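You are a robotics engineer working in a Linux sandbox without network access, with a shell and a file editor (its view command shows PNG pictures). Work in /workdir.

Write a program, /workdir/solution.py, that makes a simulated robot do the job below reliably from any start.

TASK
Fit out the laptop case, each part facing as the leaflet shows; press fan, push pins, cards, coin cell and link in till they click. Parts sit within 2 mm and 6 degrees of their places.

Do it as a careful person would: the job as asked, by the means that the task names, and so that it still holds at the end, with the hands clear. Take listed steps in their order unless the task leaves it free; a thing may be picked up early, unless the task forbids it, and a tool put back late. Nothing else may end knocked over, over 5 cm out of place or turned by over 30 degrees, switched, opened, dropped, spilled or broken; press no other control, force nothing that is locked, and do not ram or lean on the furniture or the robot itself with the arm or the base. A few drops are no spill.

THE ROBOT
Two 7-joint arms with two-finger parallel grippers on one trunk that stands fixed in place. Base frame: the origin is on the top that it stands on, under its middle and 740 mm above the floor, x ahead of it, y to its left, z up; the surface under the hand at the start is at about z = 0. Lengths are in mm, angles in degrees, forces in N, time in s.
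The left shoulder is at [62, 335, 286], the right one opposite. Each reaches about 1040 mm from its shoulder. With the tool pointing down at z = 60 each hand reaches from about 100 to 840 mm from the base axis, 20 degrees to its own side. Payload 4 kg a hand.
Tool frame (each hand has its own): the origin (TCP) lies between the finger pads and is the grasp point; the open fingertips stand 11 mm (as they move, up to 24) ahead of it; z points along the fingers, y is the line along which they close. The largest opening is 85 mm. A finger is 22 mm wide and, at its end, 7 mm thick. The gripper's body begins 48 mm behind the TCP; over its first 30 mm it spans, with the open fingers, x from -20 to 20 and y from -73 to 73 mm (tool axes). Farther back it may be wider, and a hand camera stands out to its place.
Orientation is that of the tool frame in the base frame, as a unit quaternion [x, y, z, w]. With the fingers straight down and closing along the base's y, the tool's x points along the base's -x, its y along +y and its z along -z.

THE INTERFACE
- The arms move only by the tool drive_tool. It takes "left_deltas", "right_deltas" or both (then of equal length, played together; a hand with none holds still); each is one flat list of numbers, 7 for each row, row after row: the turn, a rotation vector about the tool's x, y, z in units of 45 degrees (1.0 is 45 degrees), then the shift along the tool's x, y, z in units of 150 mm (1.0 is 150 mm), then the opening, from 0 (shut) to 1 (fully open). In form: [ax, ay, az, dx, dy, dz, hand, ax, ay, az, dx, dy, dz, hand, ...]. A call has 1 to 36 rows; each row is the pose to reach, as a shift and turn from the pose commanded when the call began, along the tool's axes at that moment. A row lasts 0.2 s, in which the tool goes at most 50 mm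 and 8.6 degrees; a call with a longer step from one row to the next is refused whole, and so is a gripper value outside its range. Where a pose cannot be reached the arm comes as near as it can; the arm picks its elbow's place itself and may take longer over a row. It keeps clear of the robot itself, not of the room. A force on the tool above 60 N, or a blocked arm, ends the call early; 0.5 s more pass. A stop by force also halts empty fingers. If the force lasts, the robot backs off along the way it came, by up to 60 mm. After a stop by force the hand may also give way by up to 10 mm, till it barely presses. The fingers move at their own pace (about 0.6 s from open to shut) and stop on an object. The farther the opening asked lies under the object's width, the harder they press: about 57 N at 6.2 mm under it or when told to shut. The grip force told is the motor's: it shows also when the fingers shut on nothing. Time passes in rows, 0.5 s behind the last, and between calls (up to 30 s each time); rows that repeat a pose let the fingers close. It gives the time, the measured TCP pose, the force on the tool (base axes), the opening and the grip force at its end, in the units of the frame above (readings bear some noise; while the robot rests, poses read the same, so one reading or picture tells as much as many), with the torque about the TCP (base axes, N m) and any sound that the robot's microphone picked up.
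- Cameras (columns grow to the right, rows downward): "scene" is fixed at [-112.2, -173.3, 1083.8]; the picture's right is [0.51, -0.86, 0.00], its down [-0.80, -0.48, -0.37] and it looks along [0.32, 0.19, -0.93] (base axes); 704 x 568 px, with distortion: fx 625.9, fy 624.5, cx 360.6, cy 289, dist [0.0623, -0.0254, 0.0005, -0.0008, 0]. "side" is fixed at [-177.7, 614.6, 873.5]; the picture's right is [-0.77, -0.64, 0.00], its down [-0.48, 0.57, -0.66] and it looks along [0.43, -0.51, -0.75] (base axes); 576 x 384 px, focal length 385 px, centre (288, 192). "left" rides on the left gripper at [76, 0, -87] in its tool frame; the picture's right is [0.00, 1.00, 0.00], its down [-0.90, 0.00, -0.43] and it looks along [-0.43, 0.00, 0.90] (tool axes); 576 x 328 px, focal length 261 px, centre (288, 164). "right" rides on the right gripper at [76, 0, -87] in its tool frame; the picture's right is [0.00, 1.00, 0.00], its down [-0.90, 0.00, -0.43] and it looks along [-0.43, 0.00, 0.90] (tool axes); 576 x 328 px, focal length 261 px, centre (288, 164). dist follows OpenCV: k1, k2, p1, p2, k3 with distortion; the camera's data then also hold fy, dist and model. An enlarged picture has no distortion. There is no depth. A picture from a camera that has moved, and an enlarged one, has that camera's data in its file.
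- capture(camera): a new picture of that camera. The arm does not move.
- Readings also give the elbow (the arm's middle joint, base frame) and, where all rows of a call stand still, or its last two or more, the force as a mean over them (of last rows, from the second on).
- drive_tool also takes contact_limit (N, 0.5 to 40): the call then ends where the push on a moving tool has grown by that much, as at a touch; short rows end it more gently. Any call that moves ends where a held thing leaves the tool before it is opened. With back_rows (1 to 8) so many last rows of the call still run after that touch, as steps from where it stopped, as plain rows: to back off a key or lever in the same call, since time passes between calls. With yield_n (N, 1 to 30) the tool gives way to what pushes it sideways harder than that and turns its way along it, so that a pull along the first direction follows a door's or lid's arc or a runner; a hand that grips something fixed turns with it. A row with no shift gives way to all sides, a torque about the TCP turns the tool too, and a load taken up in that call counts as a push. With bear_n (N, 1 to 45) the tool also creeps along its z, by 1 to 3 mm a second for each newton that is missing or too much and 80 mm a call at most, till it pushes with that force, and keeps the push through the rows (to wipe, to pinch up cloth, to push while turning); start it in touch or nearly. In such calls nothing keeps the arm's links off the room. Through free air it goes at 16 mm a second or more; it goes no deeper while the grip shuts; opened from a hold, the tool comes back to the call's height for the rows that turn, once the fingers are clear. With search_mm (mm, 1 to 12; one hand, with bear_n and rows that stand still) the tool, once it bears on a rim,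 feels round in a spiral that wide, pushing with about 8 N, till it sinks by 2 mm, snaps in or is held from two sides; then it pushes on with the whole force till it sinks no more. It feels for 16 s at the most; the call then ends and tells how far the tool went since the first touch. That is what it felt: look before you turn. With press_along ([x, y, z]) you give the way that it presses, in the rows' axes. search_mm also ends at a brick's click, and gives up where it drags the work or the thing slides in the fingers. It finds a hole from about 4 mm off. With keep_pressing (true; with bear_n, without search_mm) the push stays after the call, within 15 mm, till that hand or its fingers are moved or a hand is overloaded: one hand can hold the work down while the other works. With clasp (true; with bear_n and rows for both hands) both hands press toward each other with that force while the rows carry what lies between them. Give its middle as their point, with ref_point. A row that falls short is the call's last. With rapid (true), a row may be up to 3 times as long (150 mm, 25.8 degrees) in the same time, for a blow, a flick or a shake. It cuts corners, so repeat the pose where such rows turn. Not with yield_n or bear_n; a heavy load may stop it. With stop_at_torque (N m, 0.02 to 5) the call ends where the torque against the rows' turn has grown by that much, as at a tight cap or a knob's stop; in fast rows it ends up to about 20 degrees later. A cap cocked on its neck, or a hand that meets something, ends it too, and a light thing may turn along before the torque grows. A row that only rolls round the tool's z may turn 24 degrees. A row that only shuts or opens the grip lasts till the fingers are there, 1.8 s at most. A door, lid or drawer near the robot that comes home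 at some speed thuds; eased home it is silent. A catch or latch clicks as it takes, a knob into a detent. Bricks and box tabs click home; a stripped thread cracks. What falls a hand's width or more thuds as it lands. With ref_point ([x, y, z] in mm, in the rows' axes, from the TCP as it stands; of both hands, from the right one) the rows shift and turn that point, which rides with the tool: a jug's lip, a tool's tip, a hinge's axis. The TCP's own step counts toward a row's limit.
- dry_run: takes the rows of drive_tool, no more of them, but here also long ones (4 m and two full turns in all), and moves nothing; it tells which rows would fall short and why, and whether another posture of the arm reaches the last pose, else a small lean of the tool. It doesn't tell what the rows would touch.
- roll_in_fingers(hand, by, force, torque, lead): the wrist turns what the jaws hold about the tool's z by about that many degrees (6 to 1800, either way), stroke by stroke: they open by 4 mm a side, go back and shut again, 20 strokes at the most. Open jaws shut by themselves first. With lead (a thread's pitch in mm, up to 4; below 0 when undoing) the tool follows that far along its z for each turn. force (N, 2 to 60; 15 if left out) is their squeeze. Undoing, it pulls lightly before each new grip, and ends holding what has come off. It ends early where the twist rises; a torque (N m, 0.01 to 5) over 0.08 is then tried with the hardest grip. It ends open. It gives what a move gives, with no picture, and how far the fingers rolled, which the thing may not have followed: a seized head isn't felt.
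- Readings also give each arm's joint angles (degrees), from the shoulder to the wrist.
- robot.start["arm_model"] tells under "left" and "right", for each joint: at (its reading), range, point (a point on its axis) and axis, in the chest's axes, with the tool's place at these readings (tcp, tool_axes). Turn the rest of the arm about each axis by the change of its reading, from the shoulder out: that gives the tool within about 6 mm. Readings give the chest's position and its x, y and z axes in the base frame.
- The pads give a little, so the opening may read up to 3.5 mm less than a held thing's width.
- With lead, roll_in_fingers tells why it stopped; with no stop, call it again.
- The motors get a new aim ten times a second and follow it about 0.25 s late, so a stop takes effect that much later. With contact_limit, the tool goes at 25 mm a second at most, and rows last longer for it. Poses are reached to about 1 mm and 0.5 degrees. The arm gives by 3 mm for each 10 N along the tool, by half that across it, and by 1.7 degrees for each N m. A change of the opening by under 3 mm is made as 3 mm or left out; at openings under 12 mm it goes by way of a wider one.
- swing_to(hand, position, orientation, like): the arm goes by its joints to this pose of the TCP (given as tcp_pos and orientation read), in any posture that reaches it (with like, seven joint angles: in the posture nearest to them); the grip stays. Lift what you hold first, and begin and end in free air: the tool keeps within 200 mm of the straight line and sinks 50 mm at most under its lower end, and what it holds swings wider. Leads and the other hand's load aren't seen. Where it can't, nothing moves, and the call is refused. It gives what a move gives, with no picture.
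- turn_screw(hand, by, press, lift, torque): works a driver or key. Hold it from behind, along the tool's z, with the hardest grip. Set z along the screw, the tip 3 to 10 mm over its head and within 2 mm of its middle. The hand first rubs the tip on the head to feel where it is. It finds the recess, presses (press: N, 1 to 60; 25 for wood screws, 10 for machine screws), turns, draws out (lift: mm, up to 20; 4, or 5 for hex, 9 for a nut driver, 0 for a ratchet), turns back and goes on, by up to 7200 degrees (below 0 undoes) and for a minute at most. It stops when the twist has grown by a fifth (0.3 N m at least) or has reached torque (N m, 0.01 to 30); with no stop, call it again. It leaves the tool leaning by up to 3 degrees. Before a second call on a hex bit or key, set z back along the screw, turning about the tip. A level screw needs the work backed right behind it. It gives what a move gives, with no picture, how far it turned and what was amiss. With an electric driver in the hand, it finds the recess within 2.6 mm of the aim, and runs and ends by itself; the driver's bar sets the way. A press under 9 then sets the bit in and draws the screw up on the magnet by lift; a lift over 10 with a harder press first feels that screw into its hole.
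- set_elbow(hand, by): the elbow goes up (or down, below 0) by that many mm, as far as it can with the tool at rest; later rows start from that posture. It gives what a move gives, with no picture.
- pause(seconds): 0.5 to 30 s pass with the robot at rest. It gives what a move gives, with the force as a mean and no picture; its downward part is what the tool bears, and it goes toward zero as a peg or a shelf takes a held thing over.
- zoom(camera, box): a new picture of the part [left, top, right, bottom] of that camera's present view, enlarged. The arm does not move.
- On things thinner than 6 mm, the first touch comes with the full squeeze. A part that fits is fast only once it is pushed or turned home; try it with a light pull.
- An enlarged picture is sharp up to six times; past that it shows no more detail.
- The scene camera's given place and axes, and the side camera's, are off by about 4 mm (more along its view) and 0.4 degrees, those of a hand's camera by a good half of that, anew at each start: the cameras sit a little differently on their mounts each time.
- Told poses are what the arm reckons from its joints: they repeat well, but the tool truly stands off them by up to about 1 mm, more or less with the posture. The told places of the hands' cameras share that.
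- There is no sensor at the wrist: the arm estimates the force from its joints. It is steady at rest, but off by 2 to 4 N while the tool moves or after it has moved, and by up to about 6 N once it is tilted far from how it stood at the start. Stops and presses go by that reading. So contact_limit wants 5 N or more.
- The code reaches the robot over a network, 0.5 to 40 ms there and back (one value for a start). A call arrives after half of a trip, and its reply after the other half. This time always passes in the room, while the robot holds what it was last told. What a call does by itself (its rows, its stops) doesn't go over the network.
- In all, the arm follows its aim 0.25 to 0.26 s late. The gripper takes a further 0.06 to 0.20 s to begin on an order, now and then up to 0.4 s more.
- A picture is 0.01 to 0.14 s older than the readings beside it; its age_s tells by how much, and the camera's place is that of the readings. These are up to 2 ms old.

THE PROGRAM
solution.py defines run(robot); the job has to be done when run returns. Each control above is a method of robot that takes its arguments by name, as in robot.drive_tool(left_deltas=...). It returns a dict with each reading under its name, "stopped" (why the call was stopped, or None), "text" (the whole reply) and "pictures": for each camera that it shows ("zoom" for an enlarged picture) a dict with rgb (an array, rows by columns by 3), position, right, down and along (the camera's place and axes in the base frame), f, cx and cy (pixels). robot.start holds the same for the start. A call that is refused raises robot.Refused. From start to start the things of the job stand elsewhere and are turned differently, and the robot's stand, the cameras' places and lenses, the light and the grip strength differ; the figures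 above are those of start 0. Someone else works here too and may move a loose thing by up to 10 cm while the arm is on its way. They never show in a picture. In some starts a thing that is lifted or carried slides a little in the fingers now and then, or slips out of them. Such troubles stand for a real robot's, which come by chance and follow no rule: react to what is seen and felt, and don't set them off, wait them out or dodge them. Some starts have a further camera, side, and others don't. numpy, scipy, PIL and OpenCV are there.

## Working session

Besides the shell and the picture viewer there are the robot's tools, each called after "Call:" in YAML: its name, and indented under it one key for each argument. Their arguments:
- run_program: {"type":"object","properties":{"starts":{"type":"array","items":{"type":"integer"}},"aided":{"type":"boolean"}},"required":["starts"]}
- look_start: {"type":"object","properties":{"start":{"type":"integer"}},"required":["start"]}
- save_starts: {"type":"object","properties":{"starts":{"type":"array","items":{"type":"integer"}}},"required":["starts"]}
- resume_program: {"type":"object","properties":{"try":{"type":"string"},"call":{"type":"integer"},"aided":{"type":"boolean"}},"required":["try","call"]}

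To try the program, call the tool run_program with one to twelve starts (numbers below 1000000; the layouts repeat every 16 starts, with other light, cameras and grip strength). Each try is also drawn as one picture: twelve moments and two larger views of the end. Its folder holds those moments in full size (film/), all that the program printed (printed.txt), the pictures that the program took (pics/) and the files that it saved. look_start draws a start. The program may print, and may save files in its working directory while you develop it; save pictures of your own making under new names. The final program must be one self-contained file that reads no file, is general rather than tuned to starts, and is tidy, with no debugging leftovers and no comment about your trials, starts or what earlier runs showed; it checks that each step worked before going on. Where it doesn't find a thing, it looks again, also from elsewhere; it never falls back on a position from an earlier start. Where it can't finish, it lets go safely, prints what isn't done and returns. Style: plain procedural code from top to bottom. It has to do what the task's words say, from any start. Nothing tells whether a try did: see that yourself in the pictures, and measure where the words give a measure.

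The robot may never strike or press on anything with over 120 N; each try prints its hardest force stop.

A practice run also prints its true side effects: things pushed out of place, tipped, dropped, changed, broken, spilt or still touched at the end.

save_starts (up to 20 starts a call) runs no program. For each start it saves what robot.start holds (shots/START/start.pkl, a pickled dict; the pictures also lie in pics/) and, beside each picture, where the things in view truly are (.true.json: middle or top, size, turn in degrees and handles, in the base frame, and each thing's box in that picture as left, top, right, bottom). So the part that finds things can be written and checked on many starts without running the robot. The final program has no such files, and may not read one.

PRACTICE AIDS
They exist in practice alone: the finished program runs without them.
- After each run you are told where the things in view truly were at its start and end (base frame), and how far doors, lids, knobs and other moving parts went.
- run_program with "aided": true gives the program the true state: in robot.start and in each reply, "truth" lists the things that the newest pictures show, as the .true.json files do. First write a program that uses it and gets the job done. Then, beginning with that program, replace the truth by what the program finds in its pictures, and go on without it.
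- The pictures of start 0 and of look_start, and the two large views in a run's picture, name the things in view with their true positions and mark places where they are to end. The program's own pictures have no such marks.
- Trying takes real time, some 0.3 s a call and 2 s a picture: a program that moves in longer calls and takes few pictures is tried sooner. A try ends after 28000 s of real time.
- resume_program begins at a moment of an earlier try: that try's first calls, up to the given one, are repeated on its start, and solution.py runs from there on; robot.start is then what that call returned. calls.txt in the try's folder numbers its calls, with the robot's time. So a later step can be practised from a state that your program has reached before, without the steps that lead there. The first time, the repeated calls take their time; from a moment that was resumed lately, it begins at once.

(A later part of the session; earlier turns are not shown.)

View /tmp/a.png

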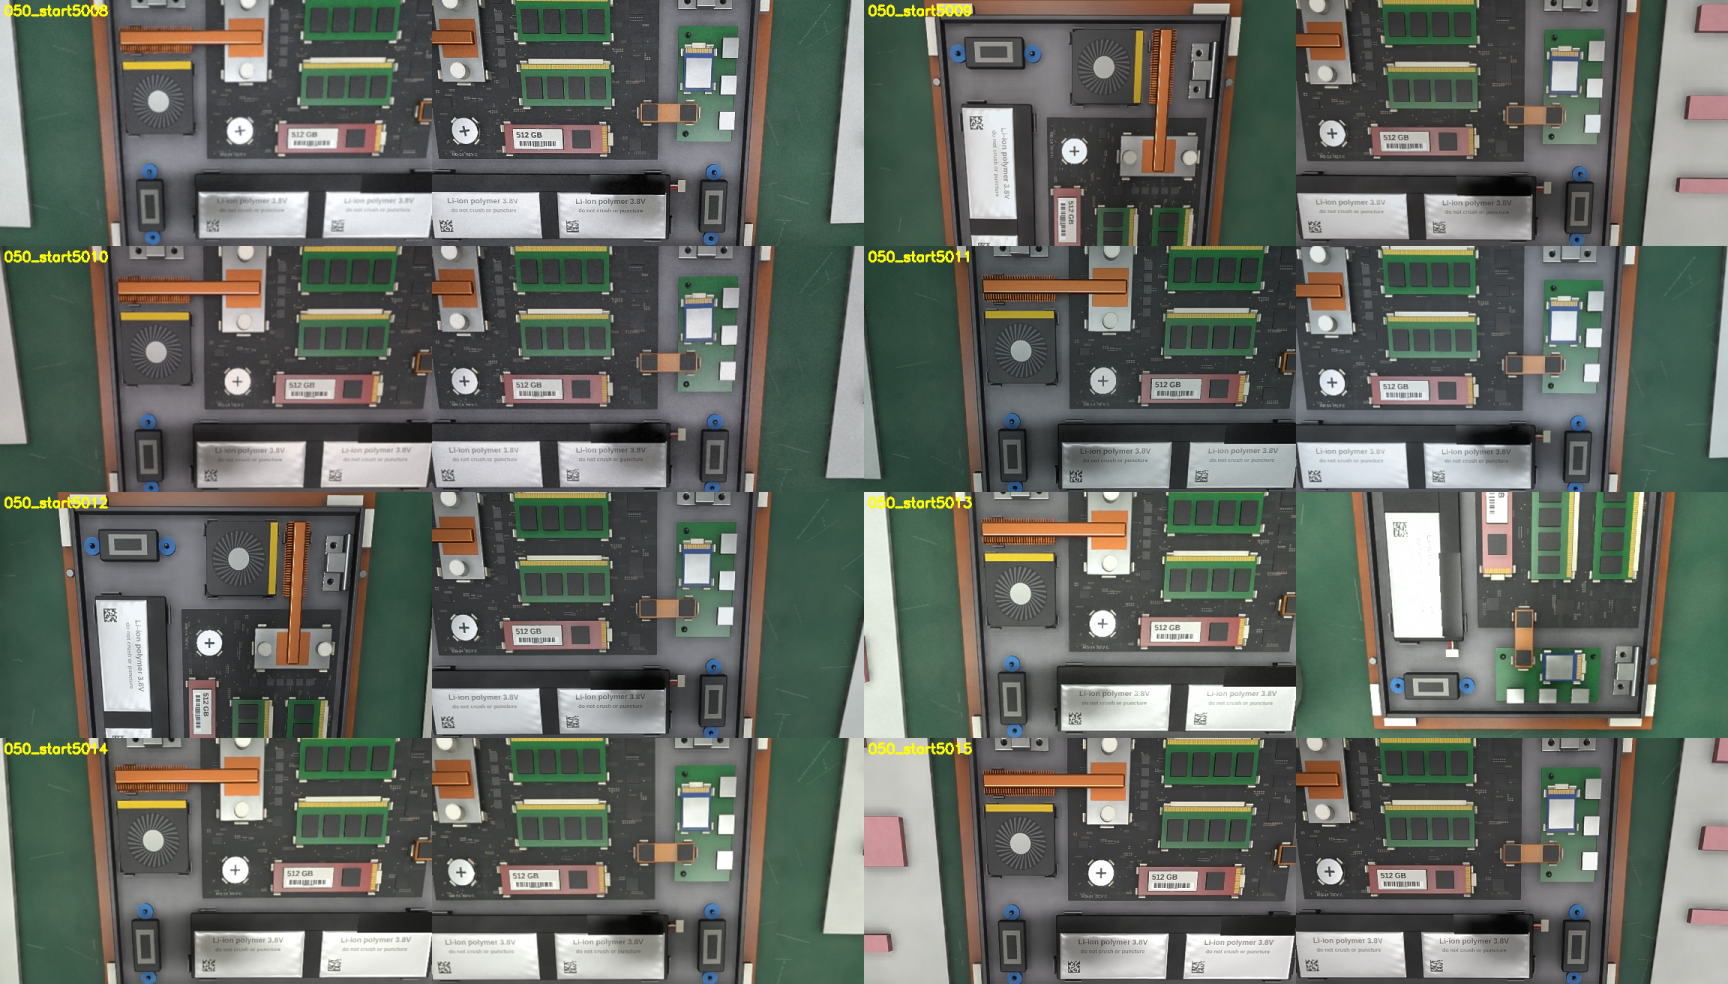

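View /workdir/runs/050_start5012/film.png

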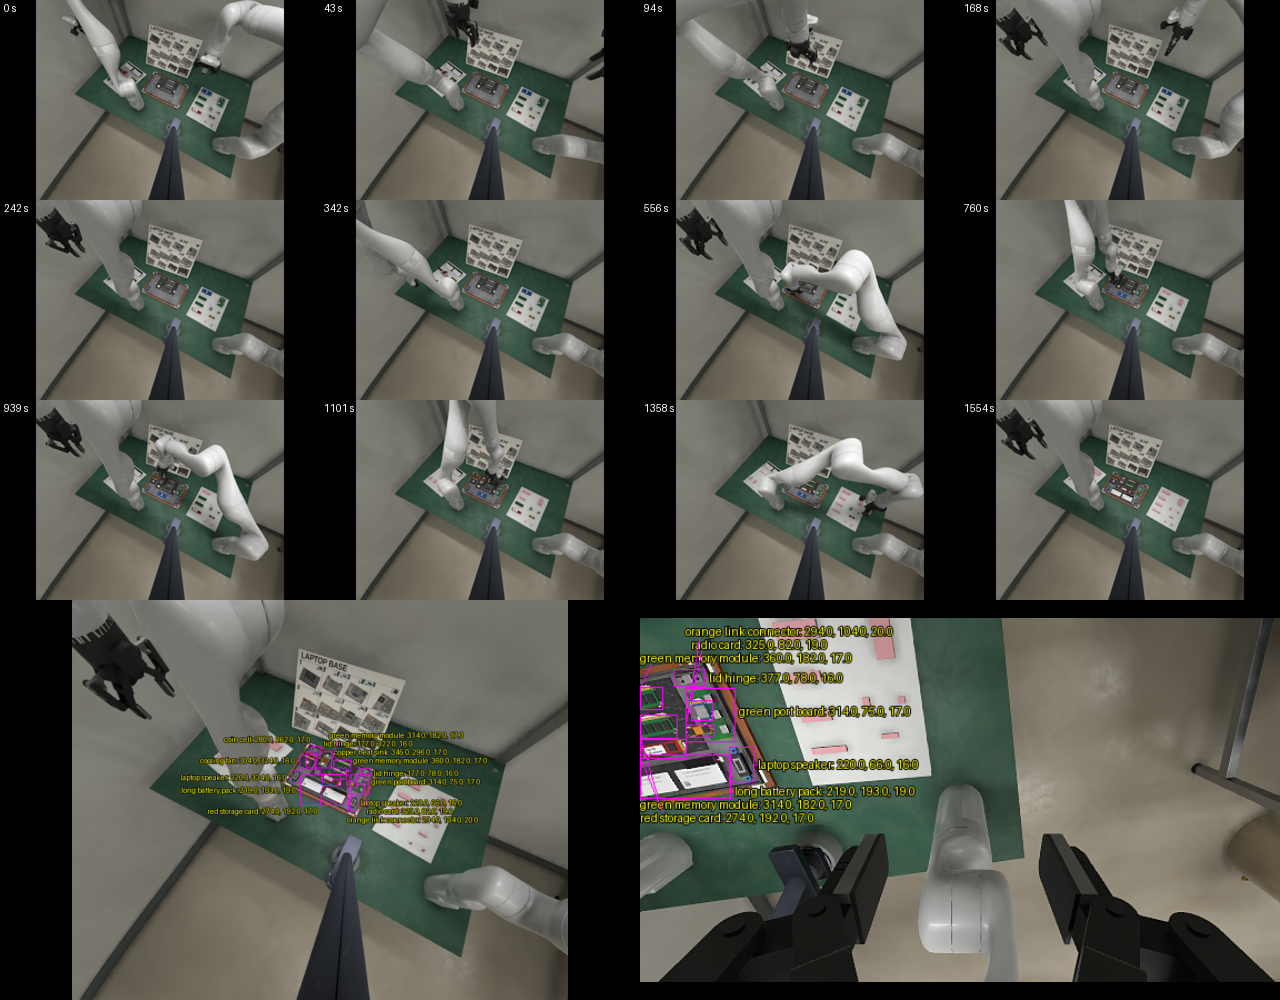

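```bash
cd /workdir && cmp solution.py dev/final_4.py && echo identical && python3 -m py_compile solution.py && wc solution.py && grep -nE "open\(|truth|pickle|imwrite|np\.load|np\.save" solution.py | head; ls; ls -d */* 2>/dev/null | grep -E "04[89]|050" | head -40
```

```text
identical
  2245  16213 114479 solution.py
__pycache__
dev
pics
runs
shots
solution.py
src
start0
runs/048_start309
runs/048_start310
runs/048_start311
runs/048_start312
runs/048_start313
runs/048_start314
runs/049_start315
runs/049_start316
runs/049_start317
runs/049_start318
runs/049_start319
runs/050_start5008
runs/050_start5009
runs/050_start5010
runs/050_start5011
runs/050_start5012
runs/050_start5013
runs/050_start5014
runs/050_start5015
```

```bash
cd /workdir && for f in $(find . -name printed.txt | grep -E "(048|049|050)" | sort); do echo "== $f"; cat "$f" | cut -c1-160 | head -30; done
```

```text
== ./runs/048_start309/printed.txt
all parts are in
== ./runs/048_start310/printed.txt
trying again: the part cannot be lined up
all parts are in
== ./runs/048_start311/printed.txt
all parts are in
== ./runs/048_start312/printed.txt
trying again: stopped on the way up
trying again: the part slipped out
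trying again: stopped on the way
all parts are in
== ./runs/048_start313/printed.txt
trying again: the grip did not take
all parts are in
== ./runs/048_start314/printed.txt
all parts are in
== ./runs/049_start315/printed.txt
trying again: stopped on the way
trying again: the grip did not take
all parts are in
== ./runs/049_start316/printed.txt
all parts are in
== ./runs/049_start317/printed.txt
trying again: the grip did not take
all parts are in
== ./runs/049_start318/printed.txt
trying again: the part did not go into its seat
all parts are in
== ./runs/049_start319/printed.txt
all parts are in
== ./runs/050_start5008/printed.txt
trying again: stopped on the way
trying again: stopped on the way up
all parts are in
== ./runs/050_start5009/printed.txt
trying again: the part did not go into its seat
trying again: the part is not home
all parts are in
== ./runs/050_start5010/printed.txt
trying again: stopped on the way up
trying again: stopped on the way
trying again: the part was not lifted
all parts are in
== ./runs/050_start5011/printed.txt
all parts are in
== ./runs/050_start5012/printed.txt
trying again: stopped on the way
trying again: stopped on the way
trying again: stopped on the way
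all parts are in
== ./runs/050_start5013/printed.txt
trying again: the part did not go into its seat
trying again: the part is not home
trying again: the grip did not take
all parts are in
== ./runs/050_start5014/printed.txt
trying again: the grip did not take
all parts are in
== ./runs/050_start5015/printed.txt
trying again: the arm took another posture
trying again: the grip did not take
all parts are in
```

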